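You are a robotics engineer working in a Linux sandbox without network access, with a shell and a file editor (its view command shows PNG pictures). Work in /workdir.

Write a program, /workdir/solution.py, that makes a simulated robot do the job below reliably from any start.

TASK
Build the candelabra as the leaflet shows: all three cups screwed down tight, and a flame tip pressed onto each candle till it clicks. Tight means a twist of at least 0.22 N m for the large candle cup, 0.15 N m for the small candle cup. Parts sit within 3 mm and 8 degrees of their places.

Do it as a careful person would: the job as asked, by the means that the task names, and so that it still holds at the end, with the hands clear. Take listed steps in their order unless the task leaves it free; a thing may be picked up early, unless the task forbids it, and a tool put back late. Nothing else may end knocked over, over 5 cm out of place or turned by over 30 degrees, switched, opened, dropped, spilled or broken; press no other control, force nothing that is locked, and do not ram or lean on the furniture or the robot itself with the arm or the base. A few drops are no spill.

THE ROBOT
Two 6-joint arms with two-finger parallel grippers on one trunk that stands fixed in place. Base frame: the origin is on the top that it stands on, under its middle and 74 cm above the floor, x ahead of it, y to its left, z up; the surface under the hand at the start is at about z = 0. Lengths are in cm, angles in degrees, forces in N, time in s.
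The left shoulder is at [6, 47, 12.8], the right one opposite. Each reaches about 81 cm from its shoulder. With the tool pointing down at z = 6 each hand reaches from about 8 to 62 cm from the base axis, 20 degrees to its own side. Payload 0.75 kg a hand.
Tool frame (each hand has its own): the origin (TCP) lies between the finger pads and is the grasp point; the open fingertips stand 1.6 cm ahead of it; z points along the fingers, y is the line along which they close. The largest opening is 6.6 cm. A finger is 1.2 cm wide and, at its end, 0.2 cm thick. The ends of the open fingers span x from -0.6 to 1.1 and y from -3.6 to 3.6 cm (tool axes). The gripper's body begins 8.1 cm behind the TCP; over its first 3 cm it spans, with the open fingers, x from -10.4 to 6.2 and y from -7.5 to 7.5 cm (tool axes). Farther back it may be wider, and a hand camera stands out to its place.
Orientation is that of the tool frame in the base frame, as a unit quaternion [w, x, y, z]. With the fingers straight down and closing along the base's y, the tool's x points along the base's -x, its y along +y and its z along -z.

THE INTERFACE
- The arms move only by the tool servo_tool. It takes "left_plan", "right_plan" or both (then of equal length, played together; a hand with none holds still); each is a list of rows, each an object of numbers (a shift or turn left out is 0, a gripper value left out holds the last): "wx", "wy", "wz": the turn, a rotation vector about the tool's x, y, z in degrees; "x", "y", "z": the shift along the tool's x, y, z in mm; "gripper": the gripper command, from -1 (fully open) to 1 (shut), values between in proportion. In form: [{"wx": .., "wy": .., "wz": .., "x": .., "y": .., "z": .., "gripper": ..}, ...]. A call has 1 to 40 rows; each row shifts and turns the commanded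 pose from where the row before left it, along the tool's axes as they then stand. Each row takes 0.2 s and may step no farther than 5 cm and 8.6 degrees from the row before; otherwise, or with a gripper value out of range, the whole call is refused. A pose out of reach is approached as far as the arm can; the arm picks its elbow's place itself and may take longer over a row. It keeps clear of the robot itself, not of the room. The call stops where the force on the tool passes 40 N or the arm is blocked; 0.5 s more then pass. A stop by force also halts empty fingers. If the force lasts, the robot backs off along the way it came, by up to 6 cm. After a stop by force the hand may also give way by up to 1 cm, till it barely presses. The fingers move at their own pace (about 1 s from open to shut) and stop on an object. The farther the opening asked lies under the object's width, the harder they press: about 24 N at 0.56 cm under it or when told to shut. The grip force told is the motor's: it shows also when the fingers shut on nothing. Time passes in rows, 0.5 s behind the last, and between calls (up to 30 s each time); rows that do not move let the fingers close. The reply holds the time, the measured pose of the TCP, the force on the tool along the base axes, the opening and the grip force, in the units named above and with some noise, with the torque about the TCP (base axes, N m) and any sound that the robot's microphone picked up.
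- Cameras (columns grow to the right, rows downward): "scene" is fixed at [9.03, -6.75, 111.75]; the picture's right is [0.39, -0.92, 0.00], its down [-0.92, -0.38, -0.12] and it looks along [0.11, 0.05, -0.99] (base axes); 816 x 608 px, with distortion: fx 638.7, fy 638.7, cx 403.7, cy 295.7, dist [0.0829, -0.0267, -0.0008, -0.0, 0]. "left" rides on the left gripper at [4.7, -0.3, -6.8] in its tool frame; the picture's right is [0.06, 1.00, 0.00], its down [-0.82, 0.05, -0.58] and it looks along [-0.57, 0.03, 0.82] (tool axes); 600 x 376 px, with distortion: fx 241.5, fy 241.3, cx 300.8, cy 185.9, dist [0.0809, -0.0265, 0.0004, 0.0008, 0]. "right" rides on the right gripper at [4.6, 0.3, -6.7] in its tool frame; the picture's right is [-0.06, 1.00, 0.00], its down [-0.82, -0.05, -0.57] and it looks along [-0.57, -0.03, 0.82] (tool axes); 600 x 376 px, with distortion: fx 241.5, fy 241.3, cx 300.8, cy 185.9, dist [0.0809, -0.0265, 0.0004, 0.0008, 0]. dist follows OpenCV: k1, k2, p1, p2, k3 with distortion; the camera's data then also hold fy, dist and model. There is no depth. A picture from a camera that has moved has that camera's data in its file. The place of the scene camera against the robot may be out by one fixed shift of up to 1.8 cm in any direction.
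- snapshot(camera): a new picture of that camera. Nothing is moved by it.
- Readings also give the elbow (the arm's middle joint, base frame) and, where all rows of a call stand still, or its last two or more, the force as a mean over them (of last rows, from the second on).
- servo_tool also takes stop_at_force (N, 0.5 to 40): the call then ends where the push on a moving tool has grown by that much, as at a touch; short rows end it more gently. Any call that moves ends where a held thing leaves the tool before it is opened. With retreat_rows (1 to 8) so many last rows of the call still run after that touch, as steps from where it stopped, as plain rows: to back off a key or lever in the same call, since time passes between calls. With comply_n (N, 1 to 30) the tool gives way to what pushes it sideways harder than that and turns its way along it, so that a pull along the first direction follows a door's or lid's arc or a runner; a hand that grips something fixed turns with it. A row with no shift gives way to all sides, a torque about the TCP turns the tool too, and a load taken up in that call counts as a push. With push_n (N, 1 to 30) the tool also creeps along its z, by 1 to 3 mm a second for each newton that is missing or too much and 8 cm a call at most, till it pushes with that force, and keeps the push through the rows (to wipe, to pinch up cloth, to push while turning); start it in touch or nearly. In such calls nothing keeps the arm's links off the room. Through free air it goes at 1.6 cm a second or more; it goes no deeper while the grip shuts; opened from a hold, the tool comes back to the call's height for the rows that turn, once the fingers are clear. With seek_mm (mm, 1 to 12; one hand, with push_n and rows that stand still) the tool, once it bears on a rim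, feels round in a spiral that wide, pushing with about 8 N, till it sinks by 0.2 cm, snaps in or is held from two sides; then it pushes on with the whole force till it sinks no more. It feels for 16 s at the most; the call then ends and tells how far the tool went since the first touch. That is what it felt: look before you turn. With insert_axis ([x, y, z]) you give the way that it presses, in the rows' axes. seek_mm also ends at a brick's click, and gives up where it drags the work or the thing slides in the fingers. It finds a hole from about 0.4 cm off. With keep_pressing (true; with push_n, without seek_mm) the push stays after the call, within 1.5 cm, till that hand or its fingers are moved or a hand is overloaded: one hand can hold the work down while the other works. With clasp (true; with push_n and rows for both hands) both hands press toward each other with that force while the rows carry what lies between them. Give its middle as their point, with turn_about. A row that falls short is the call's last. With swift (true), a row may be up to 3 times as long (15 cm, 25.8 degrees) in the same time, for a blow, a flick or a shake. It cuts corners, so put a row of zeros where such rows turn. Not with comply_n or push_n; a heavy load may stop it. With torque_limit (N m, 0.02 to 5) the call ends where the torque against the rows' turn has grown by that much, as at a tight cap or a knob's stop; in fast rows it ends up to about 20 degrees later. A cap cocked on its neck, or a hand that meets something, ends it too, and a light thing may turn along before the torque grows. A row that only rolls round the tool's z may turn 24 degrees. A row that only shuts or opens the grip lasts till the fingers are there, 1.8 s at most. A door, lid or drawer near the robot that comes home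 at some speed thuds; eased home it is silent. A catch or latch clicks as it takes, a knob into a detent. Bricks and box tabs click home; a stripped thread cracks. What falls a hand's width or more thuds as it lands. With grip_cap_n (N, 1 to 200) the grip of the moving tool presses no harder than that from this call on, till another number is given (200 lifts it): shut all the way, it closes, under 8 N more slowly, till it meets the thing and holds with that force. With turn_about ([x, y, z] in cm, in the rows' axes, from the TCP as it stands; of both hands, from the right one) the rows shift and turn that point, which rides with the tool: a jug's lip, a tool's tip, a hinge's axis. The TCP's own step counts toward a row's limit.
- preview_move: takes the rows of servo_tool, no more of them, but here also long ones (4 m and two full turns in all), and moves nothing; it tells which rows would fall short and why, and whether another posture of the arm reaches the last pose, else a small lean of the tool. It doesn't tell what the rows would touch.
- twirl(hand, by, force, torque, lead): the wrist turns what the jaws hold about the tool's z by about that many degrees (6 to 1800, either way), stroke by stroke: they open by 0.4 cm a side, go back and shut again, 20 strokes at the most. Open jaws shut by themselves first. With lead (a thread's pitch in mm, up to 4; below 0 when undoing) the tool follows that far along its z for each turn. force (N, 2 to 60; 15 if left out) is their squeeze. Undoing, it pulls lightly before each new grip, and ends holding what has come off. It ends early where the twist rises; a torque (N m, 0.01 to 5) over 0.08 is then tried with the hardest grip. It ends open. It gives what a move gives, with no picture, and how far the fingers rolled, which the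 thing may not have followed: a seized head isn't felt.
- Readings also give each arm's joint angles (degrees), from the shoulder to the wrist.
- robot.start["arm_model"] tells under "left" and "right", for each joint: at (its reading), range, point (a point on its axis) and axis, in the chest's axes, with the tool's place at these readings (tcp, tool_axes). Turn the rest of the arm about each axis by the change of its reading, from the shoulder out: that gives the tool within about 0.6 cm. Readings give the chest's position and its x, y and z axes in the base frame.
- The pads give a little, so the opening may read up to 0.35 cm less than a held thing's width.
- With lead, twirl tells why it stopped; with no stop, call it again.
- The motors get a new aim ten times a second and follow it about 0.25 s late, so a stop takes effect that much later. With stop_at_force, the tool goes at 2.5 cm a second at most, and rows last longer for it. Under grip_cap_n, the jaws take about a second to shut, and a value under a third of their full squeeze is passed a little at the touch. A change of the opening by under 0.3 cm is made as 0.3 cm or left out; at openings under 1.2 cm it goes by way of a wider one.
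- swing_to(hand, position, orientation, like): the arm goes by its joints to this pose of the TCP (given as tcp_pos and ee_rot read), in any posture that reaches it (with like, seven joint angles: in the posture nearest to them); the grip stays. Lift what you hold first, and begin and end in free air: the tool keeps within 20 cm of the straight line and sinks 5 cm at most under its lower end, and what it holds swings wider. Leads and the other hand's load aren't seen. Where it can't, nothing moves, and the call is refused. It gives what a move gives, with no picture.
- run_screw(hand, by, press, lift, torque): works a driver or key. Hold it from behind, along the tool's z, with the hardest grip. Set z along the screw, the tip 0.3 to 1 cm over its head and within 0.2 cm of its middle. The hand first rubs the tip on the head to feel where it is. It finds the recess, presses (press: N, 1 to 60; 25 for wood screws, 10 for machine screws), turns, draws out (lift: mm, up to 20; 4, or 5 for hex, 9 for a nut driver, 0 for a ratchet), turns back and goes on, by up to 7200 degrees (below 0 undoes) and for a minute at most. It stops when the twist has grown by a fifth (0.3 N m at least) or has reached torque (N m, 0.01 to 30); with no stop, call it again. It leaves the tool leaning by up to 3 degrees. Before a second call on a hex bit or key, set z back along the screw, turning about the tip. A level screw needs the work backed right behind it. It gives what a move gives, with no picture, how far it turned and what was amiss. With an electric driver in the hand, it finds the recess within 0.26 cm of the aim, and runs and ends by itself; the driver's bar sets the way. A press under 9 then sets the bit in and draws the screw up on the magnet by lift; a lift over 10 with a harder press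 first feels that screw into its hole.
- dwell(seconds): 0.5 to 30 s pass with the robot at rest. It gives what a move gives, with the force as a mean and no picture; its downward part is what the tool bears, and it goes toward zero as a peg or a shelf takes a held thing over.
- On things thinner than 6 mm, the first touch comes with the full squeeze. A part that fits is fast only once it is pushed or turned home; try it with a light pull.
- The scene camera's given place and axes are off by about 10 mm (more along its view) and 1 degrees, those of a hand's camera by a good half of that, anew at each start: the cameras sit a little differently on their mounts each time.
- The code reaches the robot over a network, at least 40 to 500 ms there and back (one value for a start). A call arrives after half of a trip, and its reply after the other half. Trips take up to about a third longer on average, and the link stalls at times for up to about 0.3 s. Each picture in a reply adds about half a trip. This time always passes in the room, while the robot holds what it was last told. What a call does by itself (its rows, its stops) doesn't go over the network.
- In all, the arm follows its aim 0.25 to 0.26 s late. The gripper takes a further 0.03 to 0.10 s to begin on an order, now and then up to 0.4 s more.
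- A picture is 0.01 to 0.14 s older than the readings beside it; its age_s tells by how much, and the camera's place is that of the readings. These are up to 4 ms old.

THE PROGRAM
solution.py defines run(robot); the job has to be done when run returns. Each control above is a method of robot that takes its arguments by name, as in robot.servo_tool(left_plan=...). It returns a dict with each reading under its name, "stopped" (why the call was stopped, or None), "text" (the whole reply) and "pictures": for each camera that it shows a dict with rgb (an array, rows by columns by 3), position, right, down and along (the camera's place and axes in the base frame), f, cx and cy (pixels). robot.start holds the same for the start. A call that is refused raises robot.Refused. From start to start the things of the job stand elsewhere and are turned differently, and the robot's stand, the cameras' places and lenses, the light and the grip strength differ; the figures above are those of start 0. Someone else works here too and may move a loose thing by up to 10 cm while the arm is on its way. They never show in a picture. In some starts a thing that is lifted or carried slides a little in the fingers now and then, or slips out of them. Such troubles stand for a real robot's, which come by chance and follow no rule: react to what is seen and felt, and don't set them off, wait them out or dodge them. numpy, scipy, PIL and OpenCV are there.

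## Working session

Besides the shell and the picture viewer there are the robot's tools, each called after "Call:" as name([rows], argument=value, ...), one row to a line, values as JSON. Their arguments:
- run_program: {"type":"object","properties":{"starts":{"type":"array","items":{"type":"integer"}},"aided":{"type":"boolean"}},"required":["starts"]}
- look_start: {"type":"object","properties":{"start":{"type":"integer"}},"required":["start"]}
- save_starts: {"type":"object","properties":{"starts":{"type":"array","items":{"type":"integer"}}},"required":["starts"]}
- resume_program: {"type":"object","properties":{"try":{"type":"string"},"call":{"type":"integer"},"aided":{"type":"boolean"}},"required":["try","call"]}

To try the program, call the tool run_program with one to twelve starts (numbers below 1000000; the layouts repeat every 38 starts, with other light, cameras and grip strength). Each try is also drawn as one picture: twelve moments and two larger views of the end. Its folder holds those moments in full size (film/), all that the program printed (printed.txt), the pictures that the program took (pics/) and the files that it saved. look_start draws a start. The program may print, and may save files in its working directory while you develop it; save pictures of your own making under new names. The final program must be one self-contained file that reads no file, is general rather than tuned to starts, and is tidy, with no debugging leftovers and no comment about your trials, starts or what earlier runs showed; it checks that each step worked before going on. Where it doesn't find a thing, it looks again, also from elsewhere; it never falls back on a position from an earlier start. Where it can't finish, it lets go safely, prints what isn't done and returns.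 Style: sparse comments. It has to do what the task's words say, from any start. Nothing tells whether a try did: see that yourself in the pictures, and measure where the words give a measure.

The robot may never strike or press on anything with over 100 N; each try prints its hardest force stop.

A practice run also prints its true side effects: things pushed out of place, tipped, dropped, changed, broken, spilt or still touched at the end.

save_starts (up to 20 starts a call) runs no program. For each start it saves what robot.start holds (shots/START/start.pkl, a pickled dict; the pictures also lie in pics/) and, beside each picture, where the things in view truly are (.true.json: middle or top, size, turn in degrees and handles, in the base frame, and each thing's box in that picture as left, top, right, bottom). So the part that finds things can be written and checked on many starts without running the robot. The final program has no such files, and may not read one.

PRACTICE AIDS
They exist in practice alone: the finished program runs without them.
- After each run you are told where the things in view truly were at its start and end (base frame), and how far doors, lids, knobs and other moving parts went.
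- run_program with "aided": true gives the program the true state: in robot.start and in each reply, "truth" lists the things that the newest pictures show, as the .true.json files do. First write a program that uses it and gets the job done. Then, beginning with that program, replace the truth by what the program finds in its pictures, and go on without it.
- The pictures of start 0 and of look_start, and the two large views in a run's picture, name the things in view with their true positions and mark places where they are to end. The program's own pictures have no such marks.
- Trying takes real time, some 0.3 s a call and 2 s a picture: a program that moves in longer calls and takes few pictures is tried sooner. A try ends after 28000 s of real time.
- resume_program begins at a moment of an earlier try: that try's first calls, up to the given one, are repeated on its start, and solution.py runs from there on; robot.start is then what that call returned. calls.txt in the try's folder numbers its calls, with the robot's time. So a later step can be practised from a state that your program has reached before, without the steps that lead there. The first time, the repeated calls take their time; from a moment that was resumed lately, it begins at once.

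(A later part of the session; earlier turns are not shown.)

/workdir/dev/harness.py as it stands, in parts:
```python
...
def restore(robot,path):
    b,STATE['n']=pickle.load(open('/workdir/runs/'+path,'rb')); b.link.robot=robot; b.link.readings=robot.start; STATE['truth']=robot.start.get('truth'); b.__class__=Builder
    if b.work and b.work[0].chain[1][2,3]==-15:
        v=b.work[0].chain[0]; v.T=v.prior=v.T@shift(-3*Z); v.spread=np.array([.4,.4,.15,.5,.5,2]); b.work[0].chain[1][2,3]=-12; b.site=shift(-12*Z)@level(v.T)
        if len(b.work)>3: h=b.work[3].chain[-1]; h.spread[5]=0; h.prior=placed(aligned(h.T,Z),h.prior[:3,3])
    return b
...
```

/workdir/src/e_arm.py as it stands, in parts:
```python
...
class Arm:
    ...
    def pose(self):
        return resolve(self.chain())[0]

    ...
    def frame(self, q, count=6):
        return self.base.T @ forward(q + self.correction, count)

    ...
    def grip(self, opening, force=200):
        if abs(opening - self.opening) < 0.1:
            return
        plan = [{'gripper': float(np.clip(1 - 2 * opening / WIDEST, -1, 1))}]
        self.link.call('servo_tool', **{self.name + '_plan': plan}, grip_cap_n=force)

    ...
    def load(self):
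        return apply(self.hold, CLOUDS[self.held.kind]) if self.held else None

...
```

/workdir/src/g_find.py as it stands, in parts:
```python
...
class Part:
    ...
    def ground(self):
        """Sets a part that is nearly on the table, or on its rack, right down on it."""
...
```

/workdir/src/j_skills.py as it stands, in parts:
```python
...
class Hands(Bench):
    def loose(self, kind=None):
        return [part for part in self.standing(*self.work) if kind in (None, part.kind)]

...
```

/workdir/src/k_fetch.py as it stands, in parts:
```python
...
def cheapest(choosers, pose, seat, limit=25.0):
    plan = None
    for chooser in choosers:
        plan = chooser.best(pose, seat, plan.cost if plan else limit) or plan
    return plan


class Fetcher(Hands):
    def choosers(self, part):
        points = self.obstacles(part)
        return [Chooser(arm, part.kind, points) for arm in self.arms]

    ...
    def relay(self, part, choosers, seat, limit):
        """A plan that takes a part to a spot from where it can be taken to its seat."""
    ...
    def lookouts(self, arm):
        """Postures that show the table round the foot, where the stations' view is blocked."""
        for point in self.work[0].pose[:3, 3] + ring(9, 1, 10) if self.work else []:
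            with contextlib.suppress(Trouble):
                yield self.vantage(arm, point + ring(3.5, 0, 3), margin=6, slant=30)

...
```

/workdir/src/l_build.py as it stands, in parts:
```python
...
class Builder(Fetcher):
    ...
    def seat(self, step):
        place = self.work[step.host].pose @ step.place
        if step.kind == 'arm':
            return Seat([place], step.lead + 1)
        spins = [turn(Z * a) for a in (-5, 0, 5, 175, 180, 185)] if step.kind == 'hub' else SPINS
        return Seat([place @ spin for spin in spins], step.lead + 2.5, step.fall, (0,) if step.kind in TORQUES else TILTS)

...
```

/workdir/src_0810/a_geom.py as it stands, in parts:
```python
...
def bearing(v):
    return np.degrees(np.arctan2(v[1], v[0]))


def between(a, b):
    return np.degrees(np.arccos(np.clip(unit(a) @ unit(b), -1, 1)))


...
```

```bash
cd /workdir; cat src/i_grasp.py src/j_skills.py src/k_fetch.py
```

```text
# ---------------------------------------------------------------- choosing how to hold a part

# Per kind: the point between the pads, the width there, how far the fingertips pass it, and their best tilt from its axis.
Grip = collections.namedtuple('Grip', 'point width depth tilt')
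GRIPS = {'foot': Grip(17 * Z, 0.78, 0.9, 30), 'vase': Grip(2.5 * Z, 3.76, 0.7, 45), 'bead': Grip(1.05 * Z, 3.2, 0.5, 30),
         'hub': Grip(1.6 * Z, 5.4, 0.7, 30), 'upper column': Grip(3.3 * Z, 2.1, 0.7, 30),
         'large pan': Grip(0.78 * Z, 5.8, 0.4, 20), 'small pan': Grip(0.78 * Z, 4.6, 0.4, 20),
         'large cup': Grip(2.4 * Z, 3.3, 0.8, 0), 'small cup': Grip(2.4 * Z, 2.7, 0.8, 0),
         'arm': Grip(STUD * X + 4.69 * Z, 1.8, 0.4, 60), 'candle': Grip(4.8 * Z, 2.0, 0.7, 30),
         'flame': Grip(1.1 * Z, 1.5, 0.6, 20)}
TILTS = (0, 15, 25, 35, 45, 55, 65, 80)
SPINS = [turn(Z * angle) for angle in range(0, 360, 15)]
STANDOFF = 6


def grasp(kind, heading, tilt, roll):
    """The tool's pose in the part's frame."""
    pad = np.array([0.3 * (tilt > 0), 0, 1.6 - GRIPS[kind].depth])
    return shift(GRIPS[kind].point) @ pointing(heading, tilt, roll) @ shift(-pad)


def headings(kind):
    """A candle arm is taken from its side, or it would swing down in the fingers."""
    return [a for a in range(0, 360, 15) if kind != 'arm' or abs(a % 180 - 90) <= 30]


def gape(kind, extra=2.2):
    return min(WIDEST, GRIPS[kind].width + extra)


class Seat:
    """Where a part may go: poses that are all equally good, and from how high it has to come down to them."""

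    def __init__(self, poses, rise=3.0, fall=0.0, tilts=TILTS, grips=None):
        self.poses, self.rise, self.fall, self.tilts, self.grips = poses, rise, fall, tilts, grips


class Plan:
    def __init__(self, cost, arm, grip, pick, pose, put, fall):
        self.cost, self.arm, self.grip, self.pick, self.pose, self.put, self.fall = cost, arm, grip, pick, pose, put, fall


class Chooser:
    """Finds the best way for one arm to take a part and bring it to a seat."""

    def __init__(self, arm, kind, points):
        self.arm, self.kind, self.memory = arm, kind, {}
        self.open = Space(arm, points, gape(kind))
        self.narrow = Space(arm, points, gape(kind, 1.0))
        self.itself = Space(arm, CLOUDS[kind] + 50 * Z, gape(kind))

    def recall(self, method, T, *more):
        key = (method.__name__, *more, *T.round(2).ravel())
        if key not in self.memory:
            self.memory[key] = method(T, *more)
        return self.memory[key]

    def posture(self, T, rise):
        """The strain and the joints for a tool pose, with room to draw back and to rise."""
        options = []
        for q in self.arm.solutions(T) if T[2, 2] < 0.1 else []:
            near = [nearest(self.arm.solutions(P), q) for P in (T @ shift(-STANDOFF * Z), shift(rise * Z) @ T)]
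            if all(p is not None and p[4] * q[4] > 0 and abs(p - q).max() < 45 for p in near):
                options.append((max(map(strain, near + [q])) + 3 * (q[4] < 0) + (q[3] / 100) ** 2, q))
        return min(options, key=first, default=(np.inf, None))

    def crowding(self, space, poses, q):
        least = np.full(2, 9.0)
        for T in poses:
            least = np.minimum(least, space.gaps(T))
            if least[0] < 0.12 or least[1] < 0.6:
                return np.inf
        return np.inf if space.forearm_gap(q) < 1.5 else 0.4 / (least[0] + 0.3) + 1.5 / (least[1] + 0.3)

    def fits(self, grip):
        return all(min(self.itself.gaps(shift(50 * Z) @ grip @ shift(-d * Z))) > 0.15 for d in (0, 1.5, 3))

    def taking(self, T):
        poses = [T @ shift(-d * Z) for d in (0, 2, 4, STANDOFF)] + [shift(4 * Z) @ T]
        return self.crowding(self.open, poses, self.recall(self.posture, T, 4)[1])

    def putting(self, T, rise, most):
        """The crowding on the way down, and how far the part has to be left to slide by itself."""
        q = self.recall(self.posture, T, rise)[1]
        for fall in np.arange(0, most + 0.1, 1.0):
            low = shift(fall * Z) @ T
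            poses = [low @ shift(-d * Z) for d in (0, 2, 4)] + [shift(h * Z) @ T for h in np.arange(fall + 2, rise, 2.5)]
            cost = self.crowding(self.narrow, poses, q)
            if cost < np.inf:
                return cost + 0.6 * fall, fall
        return np.inf, 0

    def best(self, pose, seat, limit=25.0):
        """The best plan from where the part lies; where the seat names grips, it is in the hand already."""
        rise, grips, pairs = seat.rise, seat.grips, []
        for tilt, grip in grips or [(tilt, grasp(self.kind, heading, tilt, roll)) for tilt in seat.tilts
                                    for heading in headings(self.kind) for roll in (0, 180)]:
            cost = 0 if grips else 0.6 * self.recall(self.posture, pose @ grip, 4)[0] + ((tilt - GRIPS[self.kind].tilt) / 25) ** 2
            if cost < limit:
                pairs += [(cost + self.recall(self.posture, goal @ grip, rise)[0], grip, goal) for goal in seat.poses]
        plan = None
        for cost, grip, goal in sorted(pairs, key=first):
            if cost + 0.5 > limit:
                break
            if not grips:
                cost += self.recall(self.taking, pose @ grip) if self.recall(self.fits, grip) else np.inf
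            if cost < limit:
                extra, fall = self.recall(self.putting, goal @ grip, rise, seat.fall)
                if cost + extra < limit:
                    limit = cost + extra
                    plan = Plan(limit, self.arm, grip, self.recall(self.posture, pose @ grip, 4)[1], goal,
                                self.recall(self.posture, goal @ grip, rise)[1], fall)
        return plan
# ---------------------------------------------------------------- looking at, taking and holding parts

CLOSE = (14, 11, 8, 6, 4, 3, 2, 1.5, 1.5)
VIEWS = [pointing(heading, tilt, roll) @ shift(-far * Z) for heading in range(0, 360, 20) for tilt in (0, 15, 30, 45, 60, 75)
         for roll in (0, 60, 120, -120, -60) for far in (6, 10, 15, 21)]
WAIST = 12


def level(T):
    """The link that carries the candelabra at its waist, set upright on the table."""
    return shift((*T[:2, 3], WAIST)) @ turn(Z * bearing(T[:, 0]))


class Hands(Bench):
    def loose(self, kind=None):
        return [part for part in self.standing(*self.work) if kind in (None, part.kind)]

    def near(self, point, within, *skip):
        return [part for part in self.standing(*skip) if norm(part.cloud() - point, axis=1).min() < within]

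    def vantage(self, arm, patch, avoid=(), unlike=None, margin=2.0, slant=55):
        """A posture with a clear, slanting view of some points, and with another bearing than the eye unlike."""
        point, space = patch.mean(0), self.space(arm, *avoid)
        blockers = [part.body(0) for part in self.near(point, 10)] + self.other(arm).bodies()
        options, best = [], (np.inf, None)
        for T in shift(point) @ VIEWS:
            ray = (T @ arm.mount.T)[:3, 3] - point
            cost = ((between(ray, Z) - slant) / 15) ** 2 + norm(ray) / 4
            if unlike is not None:
                cost += 6 * np.cos(np.radians(bearing(ray) - bearing(unlike - point))) ** 2
            options += [(cost + strain(q) + 3 * (q[4] < 0) + abs(q - arm.joints).sum() / 100, T, q) for q in arm.solutions(T)]
        for cost, T, q in sorted(options, key=first):
            if cost > best[0]:
                break
            if space.room(q) > margin:
                best = min(best, (cost + 12 * (1 - arm.imagine(T, blockers).sees(patch).mean()), q), key=first)
        if best[1] is None:
            raise Trouble(f'the {arm.name} hand finds no place to look from')
        return best[1]

    def resight(self, arm, part, steady=True):
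        """Looks at a part before taking it. Returns its pose as this arm will meet it."""
        sight, before, expected = self.look(arm), part.pose, part.centre
        if part in self.work:
            self.gauge(arm, [sight], expected)
            return part.pose
        part.lay(before, steady)
        with spreads(sight.hand[-1:], 2):
            score = settle(part, [sight], CLOSE, self.near(expected, 8, part))
        note('resight', part.kind, score, sight, part)
        if score < 0.45:
            self.parts.remove(part)
            raise Trouble(f'the {part.kind} is not where it was')
        felt = resolve(sight.hand[:-1])[0] @ inv(resolve(sight.hand)[0]) @ part.pose
        part.ground()
        if norm(part.centre - expected) > 1.2:
            raise Trouble(f'the {part.kind} has moved')
        return felt

    def take(self, plan, part):
        arm = plan.arm
        self.focus = part.centre
        self.rest(self.other(arm))
        arm.grip(WIDEST)
        self.go(arm, arm.posture(part.pose @ plan.grip @ shift(-STANDOFF * Z), plan.pick))
        arm.way_out = [arm.pose]
        for distances in ((4.5, 3), (2, 1.2, 0.6, 0.2, 0, 0)):
            goal = self.resight(arm, part) @ plan.grip
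            arm.grip(gape(part.kind))
            left = arm.creep(goal, goal[:3, 2], distances, Z, free=0, give=0.5)
        note('reached', left, arm.error(goal))
        if left > 0.5:
            raise Trouble(f'the fingers do not get round the {part.kind}')
        arm.grip(0)
        if not arm.holds(part):
            raise Trouble(f'the fingers missed the {part.kind}')
        arm.held, arm.hold, arm.way_out = part, inv(plan.grip), []

    def lift(self, arm):
        arm.creep(shift(4 * Z) @ arm.pose, Z, (3.7, 3.3, 2.7, 1.5, 0))
        self.check_hold(arm)

    def check_hold(self, arm, sight=None):
        """Measures how the part sits in the fingers; it may have swung about their line of closing."""
        sight, fits = sight or self.look(arm), []
        for swing, reaches, doubt in ((1, CLOSE[2:], 0), (1, (25, 20, 16) + CLOSE, 0.02), (20, (25, 20, 16) + CLOSE, 0.06)):
            links = arm.hold_links(swing)
            view = sight.showing([Body(SHAPES[arm.held.kind], sight.hand + links)])
            fits.append((Fit([view], reaches).score() - doubt, resolve(links)[0]))
            note('hold', arm, fits[-1][0], view, twist(inv(links[0].prior) @ links[0].T), swing)
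        score, arm.hold = max(fits, key=first)
        if not arm.holds(arm.held) or score < 0.3:
            raise Trouble(f'the {arm.held.kind} slipped in the fingers')

    def viewpoints(self, arm, hover, point):
        """Two tool poses near hover from which the camera sees a point past the part that it holds."""
        space, patch, options = self.space(arm), point + ring(0.7, 0, 0.8), []
        for offset in np.vstack([ring(2, 0, 1.5), ring(3.5, 0.5, 2.3), ring(5, 1, 2.6)]):
            T = shift(offset) @ hover
            view, q = arm.imagine(T), nearest(arm.solutions(T), arm.joints)
            if q is not None and abs(q - arm.joints).max() < 40 and min(space.gaps(T)) > 0.7:
                seen = view.sees(patch) & view.inside(view.project(patch), 25)
                options.append((seen.mean() - 0.03 * norm(offset) - 0.1 * strain(q), T, point - view.pose[:3, 3]))
        pairs = [(a[0] + b[0] + min(between(a[2], b[2]), 25) / 25, a[1], b[1]) for a, b in itertools.combinations(options, 2)]
        for _, A, B in sorted(pairs, key=first)[::-1]:
            if all(min(space.gaps(blend(P, Q, t))) > 0.6 for P, Q in ((hover, A), (A, B), (B, hover)) for t in (0.33, 0.67)):
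                return A, B
        return [hover]

    def gauge(self, arm, sights, point):
        """Fits the work, and the part held, to some sights, as this arm meets them. Tells how well each part shows."""
        work = {part: part.body() for part in self.standing() if part in self.work}
        links, views = arm.hold_links(1) if arm.held else [], []
        footing = self.work[0].chain[0]
        footing.prior = level(footing.T)
        for sight in sights:
            hand = sight.hand if sight.arm is arm else sights[0].hand
            views.append(sight.showing([*work.values()] + ([Body(SHAPES[arm.held.kind], hand + links)] if links else [])))
        with spreads([s.hand[-1] for s in sights], 3), spreads([s.hand[-1] for s in sights if s.arm is arm], 0.03):
            fit = Fit(views, CLOSE)
        note('gauge', arm, fit, views, self.work[0], point, links, work)
        if fit.score(*(work[part] for part in self.near(point, 5) if part in work)) < 0.3:
            footing.T = level(self.site)
            raise Trouble('the candelabra is not where it was')
        if links:
            arm.hold = resolve(links)[0]
        self.site = shift(-WAIST * Z) @ level(footing.T)
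        return {part: fit.score(body) for part, body in work.items()}

    def locate(self, sights, reach):
        """Finds the candelabra anew after it may have slid by up to reach, and spun."""
        footing = self.work[0].chain[0]

        def skin(parts):
            return [thinned(apply(inv(footing.T) @ part.pose, SKINS[part.kind]), 1.0) for part in parts if part.kind in SKINS]

        def vote(points, moves, known):
            poses = np.array([shift(v) @ level(footing.T) @ turn(Z * angle) for v, angle in moves])
            cloud = np.einsum('nij,mj->nmi', poses[:, :3, :3], np.vstack(points)) + poses[:, None, :3, 3]
            worth = sum(sample(brass_votes(sight, known), sight.project(cloud)).mean(1) for sight in sights)
            footing.T = poses[(worth - [0.01 * norm(v) + 0.003 * abs(angle) for v, angle in moves]).argmax()]

        column = [ring(5.8, 0.6 - WAIST, 1), ring(3.5, 1.8 - WAIST, 1.5), *skin(self.work[:7])]
        for span, step in ((reach, 1), (0.75, 0.25)):
            vote(column, [(v, 0) for v in corners(*[np.arange(-span, span + 0.1, step)] * 2, [0])], self.loose())
        if len(self.work) > 7:
            vote(skin(self.work[7:]), [(0 * Z, angle) for angle in range(-40, 41, 2)], self.loose() + self.work[:7])
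        sights = best_views(sights, footing.T[:3, 3] - 4 * Z, 3) or sights
        self.gauge(sights[0].arm, sights, footing.T[:3, 3])
        if 3 < len(self.work) <= 7:
            footing.T = footing.T @ turn(Z * socket_bearing(self.work[3].pose, sights))
            self.gauge(sights[0].arm, sights, footing.T[:3, 3])

    def overlook(self, arm):
        """Looks at the whole candelabra."""
        hub = self.work[3].pose
        patch = np.vstack([corners((-SOCKET, SOCKET), (-0.3, 0.3), [2.9]), ring(4, -7.5, 6), corners((-8, 8), [0], [7.5])])
        self.go(arm, self.vantage(arm, apply(hub, patch), margin=3.5))
        arm.grip(WIDEST)
        self.locate([self.look(arm)], 3)

    def lower(self, arm, target, heights, free, give=0.3, leak=0.0):
        """Lowers the held part toward a pose, through these heights over it. Returns the height reached."""
        return arm.creep(target @ inv(arm.hold), -Z, heights, arm.hold[:3, 3], free, give, leak=leak)

    def release(self, arm, back=4.0):
        arm.grip(gape(arm.held.kind, 1.0))
        arm.held, arm.way_out = None, []
        goal = arm.pose @ shift(-back * Z)
        arm.creep(goal, -goal[:3, 2], np.linspace(back, 0, 5)[1:])
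# ---------------------------------------------------------------- bringing parts within reach, and finding them again

SPOTS = corners(range(10, 46, 2), range(-40, 40, 2), [0])


def resting(kind, spot):
    """The ways in which a part may be left at a spot on the table."""
    if kind != 'arm':
        return [shift(spot) @ spin for spin in SPINS]
    flats = [turn(X * side) @ shift(-CENTRES[kind]) for side in (90, -90)]
    return [shift(spot - Z * apply(flat, CLOUDS[kind])[:, 2].min()) @ spin @ flat for flat in flats for spin in SPINS[::2]]


def footprint(site):
    """The table under the finished candelabra."""
    return apply(site, np.vstack([ring(6, 0, 1), ring(3, 0, 1), ring(2.5, 0, 1) + 8 * X, ring(2.5, 0, 1) - 8 * X, 0 * Z]))


def cheapest(choosers, pose, seat, limit=25.0):
    plan = None
    for chooser in choosers:
        plan = chooser.best(pose, seat, plan.cost if plan else limit) or plan
    return plan


class Fetcher(Hands):
    def choosers(self, part):
        points = self.obstacles(part)
        return [Chooser(arm, part.kind, points) for arm in self.arms]

    def free_spots(self, part, near, count):
        """Open places on the table, spread out, the best first."""
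        size, taken = np.ptp(CLOUDS[part.kind][:, 0]) / 2, self.obstacles(part)
        if part.kind != 'foot':
            taken = np.vstack([taken, footprint(self.site)])
        room = cKDTree(taken[:, :2]).query(SPOTS[:, :2])[0] - size
        cost, spots = norm(SPOTS - near, axis=1) / 8 + 12 / room.clip(0.1, 8), []
        for spot in SPOTS[cost.argsort()][:(room > 2.5).sum()]:
            if all(norm(spot - other) > 6 for other in spots):
                spots.append(spot)
        return spots[:count]

    def relay(self, part, choosers, seat, limit):
        """A plan that takes a part to a spot from where it can be taken to its seat."""
        best = None
        for spot in self.free_spots(part, self.site[:3, 3] * [1, 0, 0], 8):
            poses = resting(part.kind, spot)
            for group in [[T] for T in poses] if part.kind == 'arm' else [poses]:
                second = cheapest(choosers, group[0], seat, min(limit, 12))
                opener = second and cheapest(choosers, part.pose, Seat(group), limit - second.cost)
                if opener:
                    best, limit = opener, opener.cost + second.cost
            if best and limit < 9:
                break
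        return best

    def fetch(self, parts, seat):
        """Takes one of these parts in a hand that can bring it to the seat."""
        for _ in range(4):
            options = []
            for part in parts:
                choosers = self.choosers(part)
                plan = cheapest(choosers, part.pose, seat)
                options.append((plan.cost if plan else 28 + norm(part.centre - self.site[:3, 3]) / 99, plan, part, choosers))
            for cost, plan, part, choosers in sorted(options, key=first):
                detour = self.relay(part, choosers, seat, cost - 3) if cost > 8 else None
                if detour or plan:
                    break
            else:
                raise Trouble(f'neither hand can take the {part.kind} to its place')
            note('plan', part, detour or plan, not detour)
            self.take(detour or plan, part)
            self.lift((detour or plan).arm)
            if not detour:
                return plan
            self.set_down(detour)
            parts = [part]
        raise Trouble(f'the {part.kind} does not come within reach')

    def set_down(self, plan):
        arm, part = plan.arm, plan.arm.held
        self.focus = plan.pose[:3, 3]
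        self.go(arm, arm.posture(shift(3 * Z) @ plan.pose @ inv(arm.hold), plan.put))
        self.check_hold(arm)
        self.lower(arm, plan.pose, (2.2, 1.5, 1, 0.6, 0.3, 0.1, -0.1, -0.3), 0.5, 0.25)
        part.lay(placed(plan.pose, [*(arm.pose @ arm.hold)[:2, 3], plan.pose[2, 3]]))
        self.release(arm)
        self.resight(arm, part, False)

    def put_aside(self, part, arm=None):
        """Moves a part, from the table or from this arm's hand, to a free spot."""
        choosers = [c for c in self.choosers(part) if arm in (None, c.arm)]
        pose = arm.pose @ arm.hold if arm else part.pose
        for spot in self.free_spots(part, pose[:3, 3] * [1, 1, 0], 12):
            seat = Seat(resting(part.kind, spot), grips=arm and [(0, inv(arm.hold))])
            plan = cheapest(choosers, pose, seat, 12)
            if plan:
                note('plan', part, plan, 'aside')
                if arm is None:
                    self.take(plan, part)
                    self.lift(plan.arm)
                return self.set_down(plan)
        raise Trouble(f'there is no free spot for the {part.kind}')

    def review(self, sights):
        """Drops the loose parts that are not where they were, and looks for the missing ones."""
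        if self.work and best_views(sights, self.work[0].centre):
            self.locate(sights, 11)
        for part in self.loose():
            views, before = best_views(sights, part.centre), part.pose
            if views and norm(views[0].pose[:3, 3] - part.centre) < 42:
                part.lay(before)
                score = settle(part, views, CLOSE[2:], self.near(part.centre, 10, part))
                note('review', part.kind, score, part.centre)
                part.ground()
                if score < 0.4:
                    self.parts.remove(part)
        if 'foot' in self.missing():
            self.parts += filter(None, [find_foot(sights)])
        with spreads([sight.hand[-1] for sight in sights], 2):
            found = identify(sights, self.missing(), self.parts)
        for part in found:
            part.ground()
        self.parts += found
        note('found', [(p.kind, p.centre, between(p.pose[:3, 2], Z)) for p in found], self.missing(), sights, self.parts)

    def search(self, kind=None):
        """Looks the table over, from where the trouble was outward, till nothing of this kind is missing."""
        sights = []
        for arm in self.arms[::1 if self.focus[1] > 0 else -1]:
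            self.rest(self.other(arm))
            arm.grip(WIDEST)
            space = self.space(arm)
            stations = [q for q in (station(arm, *view) for view in SURVEY) if space.room(q) > 2.5]
            stations.sort(key=lambda q: -self.prospect(arm.imagine(arm.frame(q))))
            for group in (stations[:3], self.lookouts(arm), stations[3:]):
                for q in group:
                    self.go(arm, q)
                    sights.append(self.look(arm))
                self.review(sights)
                if not any(kind in (None, other) for other in self.missing()):
                    return

    def lookouts(self, arm):
        """Postures that show the table round the foot, where the stations' view is blocked."""
        for point in self.work[0].pose[:3, 3] + ring(9, 1, 10) if self.work else []:
            with contextlib.suppress(Trouble):
                yield self.vantage(arm, point + ring(3.5, 0, 3), margin=6, slant=30)

    def prospect(self, view):
        """How well a view shows the table round the trouble."""
        patch = self.focus * [1, 1, 0] + np.vstack([ring(2, 0, 2), ring(8, 0, 5)])
        return view.sees(patch).mean() / norm(view.pose[:3, 3] - patch.mean(0))
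```

```bash
cd /workdir; cat src/l_build.py
```

```text
# ---------------------------------------------------------------- building

# Per step: the kind, the index in the work of the part that carries it, its place there,
# how far over that place it meets its seat, and how far it may be left to slide by itself.
Step = collections.namedtuple('Step', 'kind host place lead fall', defaults=[0])
ROD, PITCH = 19.7, 0.125
STEPS = [Step(kind, 0, shift(z * Z), ROD - z, fall) for kind, z, fall in
         (('vase', 3, 5), ('bead', 7.8, 4), ('hub', 9.8, 3), ('upper column', 12.55, 0), ('large pan', 18.15, 0),
          ('large cup', 18.53, 0))]
STEPS += [Step('arm', 3, turn(Z * a) @ shift((SOCKET, 0, 0.35)), 2.4) for a in (0, 180)]
STEPS += [Step(kind, host, shift((STUD, 0, z)), 6.63 - z) for kind, z in (('small pan', 5.18), ('small cup', 5.56))
          for host in (7, 8)]
STEPS += [Step('candle', host, shift(1.5 * Z), 1.9) for host in (11, 12, 6)]
STEPS += [Step('flame', host, shift(6.15 * Z), 0.57) for host in (13, 14, 15)]
BRACED = ('large cup', 'small pan', 'small cup', 'flame')
TORQUES = {'large cup': 0.36, 'small cup': 0.28}


class Builder(Fetcher):
    def choose_site(self, foot):
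        """Where the candelabra is to stand, its arms along x, so that both hands reach it and few parts are in the way."""
        options = []
        for x, y in [foot.pose[:2, 3], *corners(range(17, 28), [*range(-14, -5), *range(6, 15)])]:
            site = shift((x, y, 0)) @ turn(Z * -15 * np.sign(y))
            if cKDTree(self.fixed[:, :2]).query(footprint(site)[:, :2])[0].min() > 1:
                cost = len(self.in_the_way(site, foot)) + (abs(x - 22) / 4) ** 3 + (abs(abs(y) - 10) / 3.5) ** 3 + 0.7 * (y > 0)
                options.append((cost + 0.5 * (norm(site[:2, 3] - foot.pose[:2, 3]) > 0), site))
        return min(options, key=first)[1]

    def in_the_way(self, site, foot):
        tree = cKDTree(footprint(site)[:, :2])
        return [part for part in self.loose() if part is not foot and part.cloud()[:, 2].min() < 1
                and tree.query(part.cloud()[:, :2])[0].min() < 1.8]

    def prepare(self):
        """Clears the site and stands the foot on it."""
        foot = self.stock('foot')[0]
        self.site = self.choose_site(foot)
        note('site', self.site[:3, 3], foot.pose[:3, 3], [p.kind for p in self.in_the_way(self.site, foot)])
        for part in sorted(self.in_the_way(self.site, foot), key=lambda p: -p.centre[2]):
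            self.put_aside(part)
        if norm(foot.pose[:2, 3] - self.site[:2, 3]) > 1:
            self.set_down(self.fetch([foot], Seat(resting('foot', self.site[:3, 3]))))
        self.site = placed(self.site, foot.pose[:3, 3] * [1, 1, 0])
        foot.chain = [Var(level(self.site), (0.4, 0.4, 0.15), (0.5, 0.5, 2)), shift(-WAIST * Z)]
        self.work = [foot]

    def stock(self, kind):
        if not self.loose(kind):
            self.search(kind)
        if not self.loose(kind):
            raise Trouble(f'no {kind} is to be found')
        return self.loose(kind)

    def seat(self, step):
        place = self.work[step.host].pose @ step.place
        if step.kind == 'arm':
            return Seat([place], step.lead + 1)
        spins = [turn(Z * a) for a in (-5, 0, 5, 175, 180, 185)] if step.kind == 'hub' else SPINS
        return Seat([place @ spin for spin in spins], step.lead + 2.5, step.fall, (0,) if step.kind in TORQUES else TILTS)

    def bring(self, step):
        """Fetches a part and starts it on its seat."""
        host = self.work[step.host]
        plan = self.fetch(self.stock(step.kind), self.seat(step))
        arm, place = plan.arm, inv(host.pose) @ plan.pose
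        self.focus = plan.pose[:3, 3]
        (self.plug if step.kind == 'arm' else self.thread)(plan, host, place @ shift(step.lead * Z))
        arm.way_out = []
        self.work.append(arm.held)
        arm.held.mount(host, place, *PLAY.get(step.kind, (0.03, 0.4, 0)))
        return arm, plan.fall

    def brace(self, arm, load):
        """Holds the foot down with shut fingertips, away from the point where the other hand works."""
        foot, options = self.work[0].pose[:3, 3], []
        busy = np.vstack([pillar(*load[:2], 4, load[2], load[2] + 7), pillar(*load[:2], 10, load[2] + 7, load[2] + 18)])
        still = Space(arm, self.obstacles(self.work[0]), 0)
        moving = Space(arm, np.vstack([busy, self.other(arm).cloud()]), 0)
        for spot in foot + ring(3.9, 1.72, 1.4):
            for aside, tilt, roll in itertools.product((-35, 0, 35), (25, 35, 45), range(0, 360, 45)):
                T = placed(pointing(bearing(foot - spot) + aside, tilt, roll), spot) @ shift(-1.6 * Z)
                cost = 0.04 * (spot - foot)[:2] @ (load - foot)[:2] + (tilt / 45) ** 2
                options += [(cost + strain(q) + 3 * (q[4] < 0), T, q) for q in arm.solutions(T)]
        best = np.inf, None, None
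        for cost, T, q in sorted(options, key=first):
            if cost + 1.5 > best[0]:
                break
            above = shift(2.5 * Z) @ T
            room = min(still.gaps(T)[1], *still.gaps(above), still.forearm_gap(q), min(moving.gaps(above)) - 1,
                       moving.forearm_gap(q) - 2)
            if room > 1 and cost + 4.5 / min(room, 3) < best[0]:
                best = cost + 4.5 / min(room, 3), T, q
        _, T, q = best
        if T is None:
            raise Trouble(f'the {arm.name} hand finds no place to hold the foot down')
        arm.grip(0)
        self.go(arm, arm.posture(shift(2.5 * Z) @ T, q))
        arm.way_out = [shift(2.5 * Z) @ T]
        arm.creep(T, -Z, (1.7, 1, 0.5, 0.2, 0), 1.6 * Z)
        arm.press(-Z, 10, 15, keep_pressing=True)
        note('braced', arm, best[0], T, q)

    def thread(self, plan, host, mouth):
        """Starts a round part on its rod, or in its cup."""
        arm = plan.arm
        self.go(arm, arm.posture(shift(2.5 * Z) @ host.pose @ mouth @ inv(arm.hold), plan.put))
        if arm.held.kind in BRACED:
            self.brace(self.other(arm), (host.pose @ mouth)[:3, 3])
        for _ in range(3):
            self.check_hold(arm)
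            hover, sights = shift(2.5 * Z) @ host.pose @ mouth @ inv(arm.hold), []
            for T in self.viewpoints(arm, hover, (host.pose @ mouth)[:3, 3]):
                arm.slide(T)
                sights.append(self.look(arm))
            self.gauge(arm, sights, (host.pose @ mouth)[:3, 3])
            target, point = host.pose @ mouth, arm.hold[:3, 3]
            goal, way = target @ inv(arm.hold), -target[:3, 2]
            sway = arm.sway(goal, way, point)
            arm.slide(shift(-2.5 * way) @ placed(turn(2.5 * sway) @ target, target[:3, 3]) @ inv(arm.hold))
            arm.way_out = [arm.pose]
            note('checkpoint', self, 'over')
            depth = -arm.creep(goal, way, np.r_[2.15, 1.8, 1.5, np.arange(1.2, -0.81, -0.25)], point, 0.3, 0.4, sway)
            note('entered', arm, depth)
            if depth < 0.3 and not self.link.clicks:
                note('reply', arm.press(way, 5, seek_mm=4))
                depth = -arm.error(goal, point)[0] @ way
                note('entered', arm, depth)
            if depth >= 0.3 or self.link.clicks:
                return
            self.back_out(arm)
        raise Trouble(f'the {arm.held.kind} does not go on')

    def plug(self, plan, hub, mouth):
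        """Starts a candle arm's peg in its socket: in from the side, under the pan, with the other hand watching."""
        arm, watcher = plan.arm, self.other(plan.arm)

        def tool(out, up):
            return hub.pose @ mouth @ shift((out, 0, up)) @ inv(arm.hold)

        def watch(unlike):
            patch = np.vstack([corners((-0.4, 0.4), (-0.4, 0.4), (0.1, 1, 2.5)), ring(2.6, 0.1, 2) - SOCKET * X])
            swept = [apply(tool(0, up) @ inv(arm.pose), arm.cloud()) for up in (0.8, -2.4)]
            self.go(watcher, self.vantage(watcher, apply(hub.pose @ mouth, patch), swept, unlike))

        def measure(*earlier):
            sights = [self.look(arm), self.look(watcher), *earlier]
            self.check_hold(arm, sights[0])
            self.gauge(arm, sights, (hub.pose @ mouth)[:3, 3])
            return twist(inv(hub.pose @ mouth) @ arm.pose @ arm.hold)

        self.go(arm, arm.posture(tool(3.5, 1.1), plan.put))
        watcher.grip(WIDEST)
        watch(apply(hub.pose @ mouth, 9 * X))
        measure()
        arm.way_out = [tool(0.3, 0.9), tool(3.5, 1.1)]
        arm.slide(tool(1.5, 1.1), pace=0.7)
        for count in range(4):
            arm.slide(tool(0.1, 1.1), 0.15, 0.5)
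            earlier = [self.look(watcher)] if count else []
            if earlier:
                watch(earlier[0].pose[:3, 3])
            note('peg', measure(*earlier))
            point = arm.hold[:3, 3]
            arm.creep(tool(0, 0), -Z, (0.7, 0.6, 0.5, 0.4, 0.3, 0.15, 0, -0.2, -0.4, -0.6), point, 0.1, 0.3)
            for _ in range(3):
                peg = measure()
                note('peg', peg)
                note('entered', arm, -peg[2])
                if peg[2] < -0.3 and norm(peg[:2]) < 0.25 and norm(peg[3:5]) < 4:
                    return
                if norm(peg[:2]) > 0.4 or norm(peg[3:]) > 6:
                    break
                point = arm.hold[:3, 3]
                arm.feel(tool(0, 0), point)
                arm.creep(tool(0, 0), -Z, arm.error(tool(0, 0), point)[0] @ -Z - np.array([0.15, 0.3, 0.5]), point, 9, 0.1)
            arm.creep(shift(0.9 * Z) @ arm.pose, Z, (0.7, 0.5, 0.25, 0, 0), point)
        raise Trouble('the peg does not go into its socket')

    def back_out(self, arm):
        while arm.way_out:
            arm.slide(arm.way_out.pop(0), pace=0.7)

    def take_again(self, step, part):
        """Grips a part that is on its seat but not yet home."""
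        seat = self.seat(step)
        plan = cheapest(self.choosers(part), part.pose, Seat([part.pose], 0, 0, seat.tilts))
        if plan is None:
            raise Trouble(f'neither hand can take the {part.kind} where it sits')
        self.take(plan, part)
        if step.kind in BRACED:
            self.brace(self.other(plan.arm), part.pose[:3, 3])
        return plan.arm, step.fall and 1

    def height(self, arm, step):
        """How far the held part is over its place."""
        return (inv(self.work[step.host].pose @ step.place) @ arm.pose @ arm.hold)[2, 3]

    def slide_home(self, arm, step, fall):
        place = self.work[step.host].pose @ step.place
        place = placed(aligned(arm.pose @ arm.hold, place[:3, 2]), place[:3, 3]) if step.kind != 'arm' else place
        for lean in (1, 1.5, 2, 2, 2.5, 2.5):
            if self.height(arm, step) < fall + 0.2:
                return
            heights = np.r_[np.arange(self.height(arm, step) - 0.6, fall + 0.5, -0.6), fall + 0.25, fall + 0.05]
            if self.lower(arm, place, heights, 99, 0.6 if step.host else 1.0, 0.3) > fall + 0.2:
                note('stuck', self.height(arm, step), arm.link.readings[arm.name + '_force'])
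                arm.rock(apply(arm.hold, Z), lean)
            note('down', self.height(arm, step))

    def regrip(self, arm, axis):
        """Lets go of the cup, turns the wrist back, and grips again on the cup's axis."""
        arm.grip(gape(arm.held.kind, 1.4))
        arm.roll(-150 - arm.joints[5], 20)
        goal = placed(aligned(arm.pose, -Z), axis)
        for _ in range(5):
            gap, angle = arm.error(goal, Z)
            if norm(gap[:2]) < 0.08 and abs(gap[2]) < 0.2:
                break
            arm.push(0.7 * gap, 0.4 * angle)
        note('regrip', 10 * gap, angle)
        arm.grip(0)
        if not arm.holds(arm.held):
            raise Trouble(f'the fingers missed the {arm.held.kind}')

    def screw(self, arm, step):
        """Turns the held cup down, stroke by stroke, until it takes its torque beyond the wrist's own friction."""
        idle, turned = [], 0
        for _ in range(10):
            start = arm.joints[5]
            if start < 120 and arm.roll(150 - start, 6, 0.25, torque_limit=0.1):
                idle.append(arm.torque)
            elif start < 120:
                friction, last = np.median(idle or [0.15]), 0
                for _ in range(25):
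                    arm.roll(2, 3)
                    note('fine', arm.joints[5], arm.torque, friction)
                    if min(last, arm.torque) > friction + TORQUES[step.kind]:
                        arm.roll(-2, 3)
                        return
                    if arm.joints[5] > 168:
                        break
                    last = arm.torque
            turned += arm.joints[5] - start
            note('stroke', turned, idle)
            height = GRIPS[step.kind].point[2] + 0.8 + max(0, 0.45 - turned * PITCH / 360)
            self.regrip(arm, apply(self.work[step.host].pose @ step.place, height * Z))
        raise Trouble(f'the {step.kind} does not get tight')

    def snap(self, arm):
        """Presses the held flame on, harder and harder, till it clicks."""
        for force in (8, 14, 20, 26):
            if self.link.clicks:
                return
            note('reply', arm.press(-Z, force, 6))
            note('entered', arm, force)
        if not self.link.clicks:
            raise Trouble('the flame does not click')

    def confirm(self, arm, step, part):
        """Looks whether the part sits in its place."""
        link, nominal = part.chain[-1], part.chain[-1].prior
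        patch = apply(part.pose, CLOUDS[part.kind].clip(None, [99, 99, 2.5 + 4 * (part.kind == 'arm')])[::7])
        arm.grip(WIDEST) if self.space(arm).room(arm.joints) > 2 else None
        self.go(arm, self.vantage(arm, part.centre + 1.3 * (patch - part.centre)))
        arm.grip(WIDEST)
        sight, best = self.look(arm), (0, nominal)
        with spreads([link], np.array([1, 1, 10, 2, 2, 1])):
            for height in np.arange(0, step.lead, 0.5):
                link.T = link.prior = nominal @ shift(height * Z)
                best = max(best, (self.gauge(arm, [sight], part.centre).get(part, 0), link.T), key=first)
                if best[0] > 0.55:
                    break
        score, link.T = best
        link.prior, error = nominal, twist(inv(nominal) @ link.T)
        note('confirm', part, score, error)
        if score < 0.4:
            self.work.remove(part)
            self.parts.remove(part)
            raise Trouble(f'the {part.kind} is not on its seat')
        if error[2] > 0.2:
            link.prior = link.T
            raise Trouble(f'the {part.kind} sits {error[2]:.1f} cm too high')

    def fit(self, number):
        step = STEPS[number - 1]
        self.link.clicks = 0
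        arm, fall = self.bring(step) if len(self.work) == number else self.take_again(step, self.work[number])
        part = arm.held
        if step.kind in TORQUES:
            self.screw(arm, step)
        elif step.kind == 'flame':
            self.snap(arm)
        else:
            self.slide_home(arm, step, fall)
        self.release(arm)
        self.back_out(self.other(arm))
        part.chain[-1].prior = part.chain[-1].T = placed(part.chain[-1].prior, step.place[:3, 3])
        if step.kind in ('hub', *TORQUES):
            self.overlook(arm)
        self.confirm(arm, step, part)

    def let_go(self):
        """Empties the hands without dropping anything, and draws them back."""
        for arm in sorted(self.arms, key=lambda arm: not arm.held):
            arm.forget_aim()
            if arm.held in self.work:
                self.release(arm)
            elif arm.held and arm.opening < max(0.3, GRIPS[arm.held.kind].width - 0.9):
                self.parts.remove(arm.held)
                arm.held = None
            elif not arm.held and arm.way_out and arm.opening > 0.3:
                arm.grip(min(arm.opening + 1.5, WIDEST))
            self.back_out(arm)
        for arm in self.arms:
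            if arm.held:
                self.rest(self.other(arm))
                self.put_aside(arm.held, arm)

    def attempt(self, action, *arguments):
        for count in range(6):
            try:
                if count:
                    self.let_go()
                    self.search()
                return action(*arguments)
            except Trouble as trouble:
                print(f'Trouble: {trouble}.')
                note('trouble', self, trouble)
        raise Trouble('it went wrong too often')


PLAY = {'arm': (0.04, 1, 1.5), 'candle': ((0.1, 0.1, 0.03), 1, 0)}
```

```bash
cd /workdir; cat src/d_vision.py; cat dev/ed.py dev/show.py; cat /tmp/z.py; ls runs; du -sh runs; df -h . | tail -1
```

```text
# ---------------------------------------------------------------- fitting shapes to pictures

FINE = 4


class Var:
    """An uncertain link in a chain of poses: its value, and the spread about where it began."""

    def __init__(self, T=np.eye(4), shift_spread=0.0, turn_spread=0.0):
        self.T = self.prior = T
        self.spread = np.r_[np.ones(3) * shift_spread, np.ones(3) * turn_spread]


@contextlib.contextmanager
def spreads(links, factor):
    """Lets these links be that much looser for a while."""
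    before = [var.spread for var in links]
    for var in links:
        var.spread = var.spread * factor
    yield
    for var, spread in zip(links, before):
        var.spread = spread


def resolve(chain):
    T, links = np.eye(4), []
    for link in chain:
        T = T @ (link.T if isinstance(link, Var) else link)
        if isinstance(link, Var) and link.spread.any():
            links.append((link, T))
    return T, links


class Body:
    """Shapes, each at its offset, at the end of a chain of poses. With a margin it only hides others."""

    def __init__(self, shapes, chain, margin=None):
        self.shapes, self.chain, self.margin = shapes, chain, margin

    @property
    def pose(self):
        return resolve(self.chain)[0]


class Sight:
    """A picture, the chain that leads to its camera, and the bodies to look for in it."""

    def __init__(self, picture, chain, bodies=()):
        self.chain, self.bodies, self.rgb = chain, list(bodies), picture['rgb']
        self.focal = np.array([picture['f'], picture.get('fy', picture['f'])])
        self.centre = np.array([picture['cx'], picture['cy']])
        self.lens = np.array(picture.get('dist', np.zeros(5)), float)
        self.size = np.array(self.rgb.shape[1::-1])
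        self.smooth = cv2.GaussianBlur(self.rgb.astype(np.float32), (0, 0), 0.6)

    @property
    def pose(self):
        return resolve(self.chain)[0]

    def project(self, points, camera=None):
        Q = apply(inv(self.pose if camera is None else camera), points)
        x, y = np.moveaxis(Q[..., :2] / np.maximum(Q[..., 2:], 1e-3), -1, 0)
        r2 = np.minimum(x * x + y * y, 2.6)
        k1, k2, p1, p2, k3 = self.lens
        k = 1 + r2 * (k1 + r2 * (k2 + r2 * k3))
        return np.stack([x * k + 2 * p1 * x * y + p2 * (r2 + 2 * x * x),
                         y * k + p1 * (r2 + 2 * y * y) + 2 * p2 * x * y], -1) * self.focal + self.centre

    def rays(self, pixels):
        pixels = np.asarray(pixels, float)
        K = np.array([[self.focal[0], 0, self.centre[0]], [0, self.focal[1], self.centre[1]], Z])
        flat = cv2.undistortPointsIter(pixels.reshape(-1, 1, 2), K, self.lens, None, None, (3, 20, 1e-7))
        return unit(np.insert(flat.reshape(pixels.shape), 2, 1, -1)) @ self.pose[:3, :3].T

    def on_plane(self, pixels, height):
        eye, rays = self.pose[:3, 3], self.rays(pixels)
        return eye + rays * (height - eye[2]) / np.minimum(rays[..., 2:], -0.02)

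    def inside(self, pixels, border=3):
        return ((pixels > border) & (pixels < self.size - 1 - border)).all(-1)

    def sees(self, points):
        camera = self.pose
        seen = self.inside(self.project(points, camera)) & (unit(points - camera[:3, 3]) @ camera[:3, 2] > 0.4)
        seen[seen] = ~self.hidden(points[seen], [body for body in self.bodies if body.margin is not None])
        return seen

    def showing(self, bodies):
        view = copy.copy(self)
        view.bodies = self.bodies + list(bodies)
        return view

    def hidden(self, points, bodies):
        eye = self.pose[:3, 3]
        out = np.zeros(len(points), bool)
        for body in bodies:
            T = body.pose
            for shape, offset in body.shapes:
                back = inv(T @ offset)
                extra = () if body.margin is None or not isinstance(shape, Hull) else (body.margin,)
                out[~out] = shape.hides(apply(back, points[~out]), apply(back, eye), *extra)
        return out

    def outline(self, body, others=None, spacing=2.5):
        """The body's edges that can be seen, in its own frame, each followed by its tone."""
        T, camera = body.pose, self.pose
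        rows = []
        for shape, offset in body.shapes:
            eye = apply(inv(T @ offset), camera[:3, 3])
            E = shape.edges(eye, spacing * norm(eye - shape.cloud.mean(0)) / self.focal[0])
            rows.append(np.column_stack([apply(offset, E[:, :3]), E[:, 3:6] @ offset[:3, :3].T,
                                         E[:, 6:9] @ offset[:3, :3].T, E[:, 9], np.tile(shape.tone, (len(E), 1))]))
        E = np.vstack(rows)
        P = apply(T, E[:, :3])
        keep = self.inside(self.project(P, camera)) & ((P - camera[:3, 3]) @ camera[:3, 2] > 1)
        keep[keep] = ~self.hidden(P[keep], self.bodies if others is None else [body, *others])
        return E[keep]

    def trace(self, T, E):
        """Places, pixels, outward normals in the picture, and pixels gained per cm, of edges at pose T."""
        P = apply(T, E[:, :3])
        pixels = self.project(P[:, None] + np.vstack([np.zeros(3), np.eye(3) * 0.01]))
        slope = (pixels[:, 1:] - pixels[:, :1]) * 100
        tangent, outward = (np.einsum('ni,nij->nj', E[:, k:k + 3] @ T[:3, :3].T, slope) for k in (3, 6))
        normal = unit(tangent[:, ::-1] * [1, -1])
        normal *= np.where((normal * outward).sum(1) < 0, -1, 1)[:, None]
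        return P, pixels[:, 0], normal, np.einsum('nij,nj->ni', slope, normal)

    def measure(self, pixels, normal, reach, tones):
        """Offset to the nearest clear edge along each normal, and how far to trust it.

        A wide search takes only edges with the right tone on their inner side.
        """
        t = np.arange(-reach - 1, reach + 1.01, 0.5)
        colour = sample(self.smooth, pixels[:, None] + normal[:, None] * t[:, None], cv2.INTER_CUBIC)
        step, t = norm((colour[:, 2:] - colour[:, :-2]) * [0.7, 0.8, 1.3], axis=2), t[1:-1]
        if reach > FINE:
            level = np.einsum('ntc,nc->nt', np.log(colour.clip(0) + 8), tones)
            step = np.where(tones.any(1, keepdims=True), (level[:, :-2] - level[:, 2:]).clip(0), step / 2)
        peak = np.zeros_like(step)
        peak[:, 1:-1] = (step[:, 1:-1] >= step[:, 2:]) & (step[:, 1:-1] > step[:, :-2])
        i = np.arange(len(step))
        j = (peak * np.minimum(step, 30) * np.exp(-(t / reach) ** 2)).argmax(1).clip(1, len(t) - 2)
        a, b, c = step[i, j - 1], step[i, j], step[i, j + 1]
        offset = t[j] + 0.25 * (a - c) / np.minimum(a - 2 * b + c, -1e-6) * peak[i, j]
        return offset, ((b - 3) / 10).clip(0, 1) * peak[i, j]


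def sample(image, pixels, mode=cv2.INTER_LINEAR):
    pixels = pixels.astype(np.float32)
    return cv2.remap(image, pixels[..., 0], pixels[..., 1], mode, borderMode=cv2.BORDER_REPLICATE)


class Fit:
    """Moves every free link until the bodies' edges lie on the edges in the sights."""

    def __init__(self, sights, reaches=(6, 4, 3, 2, 1.5, 1.5)):
        self.pairs = [(s, b) for s in sights for b in s.bodies if b.margin is None]
        self.columns = {}
        for sight, body in self.pairs:
            for var, _ in resolve(sight.chain)[1] + resolve(body.chain)[1]:
                self.columns.setdefault(var, 6 * len(self.columns))
        self.size = 6 * len(self.columns)
        spread = np.concatenate([var.spread for var in self.columns])
        self.stiffness = np.maximum(spread, 1e-5) ** -2.0
        for k, reach in enumerate(reaches):
            if k % 3 == 0:
                self.edges = [s.outline(b) for s, b in self.pairs]
            self.improve(reach)

    def lever(self, chain, points, gains):
        J = np.zeros((len(points), self.size))
        for var, T in resolve(chain)[1]:
            k = self.columns.get(var)
            if k is not None:
                J[:, k:k + 3] += gains @ T[:3, :3]
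                J[:, k + 3:k + 6] += np.radians(np.cross(points - T[:3, 3], gains) @ T[:3, :3])
        return J

    def improve(self, reach):
        blocks = []
        for (sight, body), E in zip(self.pairs, self.edges):
            if len(E):
                P, pixels, normal, gains = sight.trace(body.pose, E)
                offset, trust = sight.measure(pixels, normal, reach, E[:, 10:])
                worth = np.maximum(E[:, 9], 0.4 * (reach <= FINE))
                J = self.lever(body.chain, P, gains) - self.lever(sight.chain, P, gains)
                used = np.flatnonzero(J.any(0))
                blocks.append((sight, body, J[:, used], used, offset, trust * worth, worth))
        pull = -np.concatenate([twist(inv(var.prior) @ var.T) for var in self.columns]) * self.stiffness
        step = np.zeros(self.size)
        for k in range(4):
            H, g = np.diag(self.stiffness), pull.copy()
            for _, _, J, used, offset, trust, _ in blocks:
                weight = trust / (1 + ((offset - J @ step[used]) / (0.3 * reach)) ** 2) ** (1 if k else 0.5)
                weight = weight / (0.6 * reach) ** 2
                H[np.ix_(used, used)] += J.T @ (J * weight[:, None])
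                g[used] += J.T @ (weight * offset)
            step = np.linalg.solve(H, g)
        for var, k in self.columns.items():
            var.T = var.T @ motion(step[k:k + 6])
        self.information = H
        self.hits = [(s, b, (trust * (abs(offset - J @ step[used]) < 0.7)).sum(), most.sum())
                     for s, b, J, used, offset, trust, most in blocks]

    def score(self, *bodies):
        """The share of the expected edges that were found."""
        rows = [(h, n) for _, body, h, n in self.hits if body in bodies or not bodies]
        return sum(h for h, _ in rows) / (sum(n for _, n in rows) + 5)

    def doubt(self, chain, other, point):
        """Standard deviations along x, y and z of a point on one chain against another chain."""
        P = np.tile(point, (3, 1))
        J = self.lever(chain, P, np.eye(3)) - self.lever(other, P, np.eye(3))
        return np.sqrt(np.diag(J @ np.linalg.solve(self.information, J.T)))
def sub(f,a,b,n=1):
    import glob
    f=glob.glob(f'/workdir/src/{f}_*.py')[0] if len(f)==1 else f
    s=open(f).read(); assert a in s,(f,a); open(f,'w').write(s.replace(a,b,n))
def cut(f,a,b,new):
    import glob
    f=glob.glob(f'/workdir/src/{f}_*.py')[0] if len(f)==1 else f
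    s=open(f).read(); i=s.index(a); j=s.index(b,i+1) if b else len(s); open(f,'w').write(s[:i]+new+s[j:])
import sys,glob; sys.path.insert(0,'/workdir/dev')
from sheet import *
fs=[f for p in sys.argv[2:] for f in sorted(glob.glob(f'/workdir/runs/{sys.argv[1]}/n*{p}*.jpg'))]
ims=[]
for f in fs:
    im=cv2.imread(f); k=420/im.shape[0]; ims.append(lab(cv2.resize(im,None,fx=k,fy=k,interpolation=cv2.INTER_AREA),f.split('/')[-1]))
rows=[[]]
for im in ims:
    if sum(i.shape[1] for i in rows[-1])+im.shape[1]>1900 and rows[-1]: rows.append([])
    rows[-1].append(im)
sheet([np.hstack(r) for r in rows],1)
import sys,os; sys.path.insert(0,'/workdir/dev'); os.chdir('/tmp')
from harness import *
class R: start={}
b=restore(R,'039_start14/ck_7.pkl'); b.link.readings=pickle.load(open('/workdir/runs/039_start14/ck_7.pkl','rb'))[0].link.readings
for p in b.loose(): p.ground()
t=time.time(); p=b.loose('arm')[0]; plan=cheapest(b.choosers(p),p.pose,b.seat(STEPS[7])); note('plan',p,plan,1); print(time.time()-t)
for arm in b.arms:
    t=time.time(); Q=list(b.lookouts(arm)); print([arm.frame(q)[:3,3].round() for q in Q],time.time()-t)
002_start1
004_start1
005_start1
006_start1
006_start115
006_start39
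006_start77
007_start2
008_start14
008_start2
009_start2
010_start2
011_start1
011_start2
011_start3
011_start40
012_start10
012_start18
012_start27
012_start3
012_start32
012_start39
013_start18
014_start18
015_start18
016_start18
017_start18
018_start18
019_start18
020_start18
021_start18
022_start18
023_start18
024_start18
025_start18
026_start18
027_start18
028_start18
029_start18
030_start18
031_start18
032_start14
032_start2
032_start27
033_start14
033_start2
033_start27
034_start27
035_start14
036_start14
037_start14
038_start14
039_start14
040_start14
1.6G	runs
/dev/vda        252G  3.2G   78G   4% /
```

```bash
cd /workdir; cat > /tmp/z.py <<'E'
import sys,os; sys.path.insert(0,'/workdir/dev'); os.chdir('/tmp')
from harness import *
class R: start={}
b=restore(R,'039_start14/ck_7.pkl'); b.link.readings=pickle.load(open('/workdir/runs/039_start14/ck_7.pkl','rb'))[0].link.readings
for p in b.loose(): p.ground()
print(b.site[:3,3],bearing(b.site[:,0]))
for p in b.loose(): print(p.kind,p.centre,between(p.pose[:3,2],Z))
t=time.time(); p=b.loose('arm')[0]; print(p.pose); ch=b.choosers(p); seat=b.seat(STEPS[7]); plan=cheapest(ch,p.pose,seat); print(plan,time.time()-t)
d=b.relay(p,ch,seat,25); print(d and (d.cost,d.arm.name,d.pose,between(-d.grip[:3,2],Z)),time.time()-t)
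for arm in b.arms:
    t=time.time(); Q=list(b.lookouts(arm)); print([arm.frame(q)[:3,3].round() for q in Q],time.time()-t)
E
python3 /tmp/z.py
```

```text
[20.68  9.61  0.  ] -23.06303945482849
small cup [ 35.54 -41.05   1.7 ] 0.0
flame [21.32 34.64  3.7 ] 0.0
candle [ 43.28 -35.49   3.36] 0.0
small cup [ 45.1  -13.27   1.7 ] 0.0
flame [24.82 21.05  3.7 ] 0.0
small pan [ 31.48 -27.41   2.57] 0.0
flame [23.07 27.85  3.7 ] 0.0
arm [27.18  0.47  1.52] 28.537614178009523
candle [ 23.03 -37.78   3.36] 0.0
candle [ 29.05 -47.58   3.36] 0.0
small pan [ 31.05 -10.38   2.57] 0.0
[[-0.8   0.42 -0.44 31.36]
 [-0.37 -0.91 -0.2   2.38]
 [-0.48  0.    0.88  0.25]
 [ 0.    0.    0.    1.  ]]
None 1.0254404544830322
None 41.25929284095764
[array([34., 16., 14.]), array([32., 20., 14.]), array([11., 17., 10.]), array([ 8., 13., 10.]), array([ 9., 15., 16.]), array([37., 11., 16.])] 12.821932077407837
[array([32., -5., 16.]), array([19., -3., 16.]), array([15., -3., 10.]), array([29., -5., 14.])] 13.248094320297241
```

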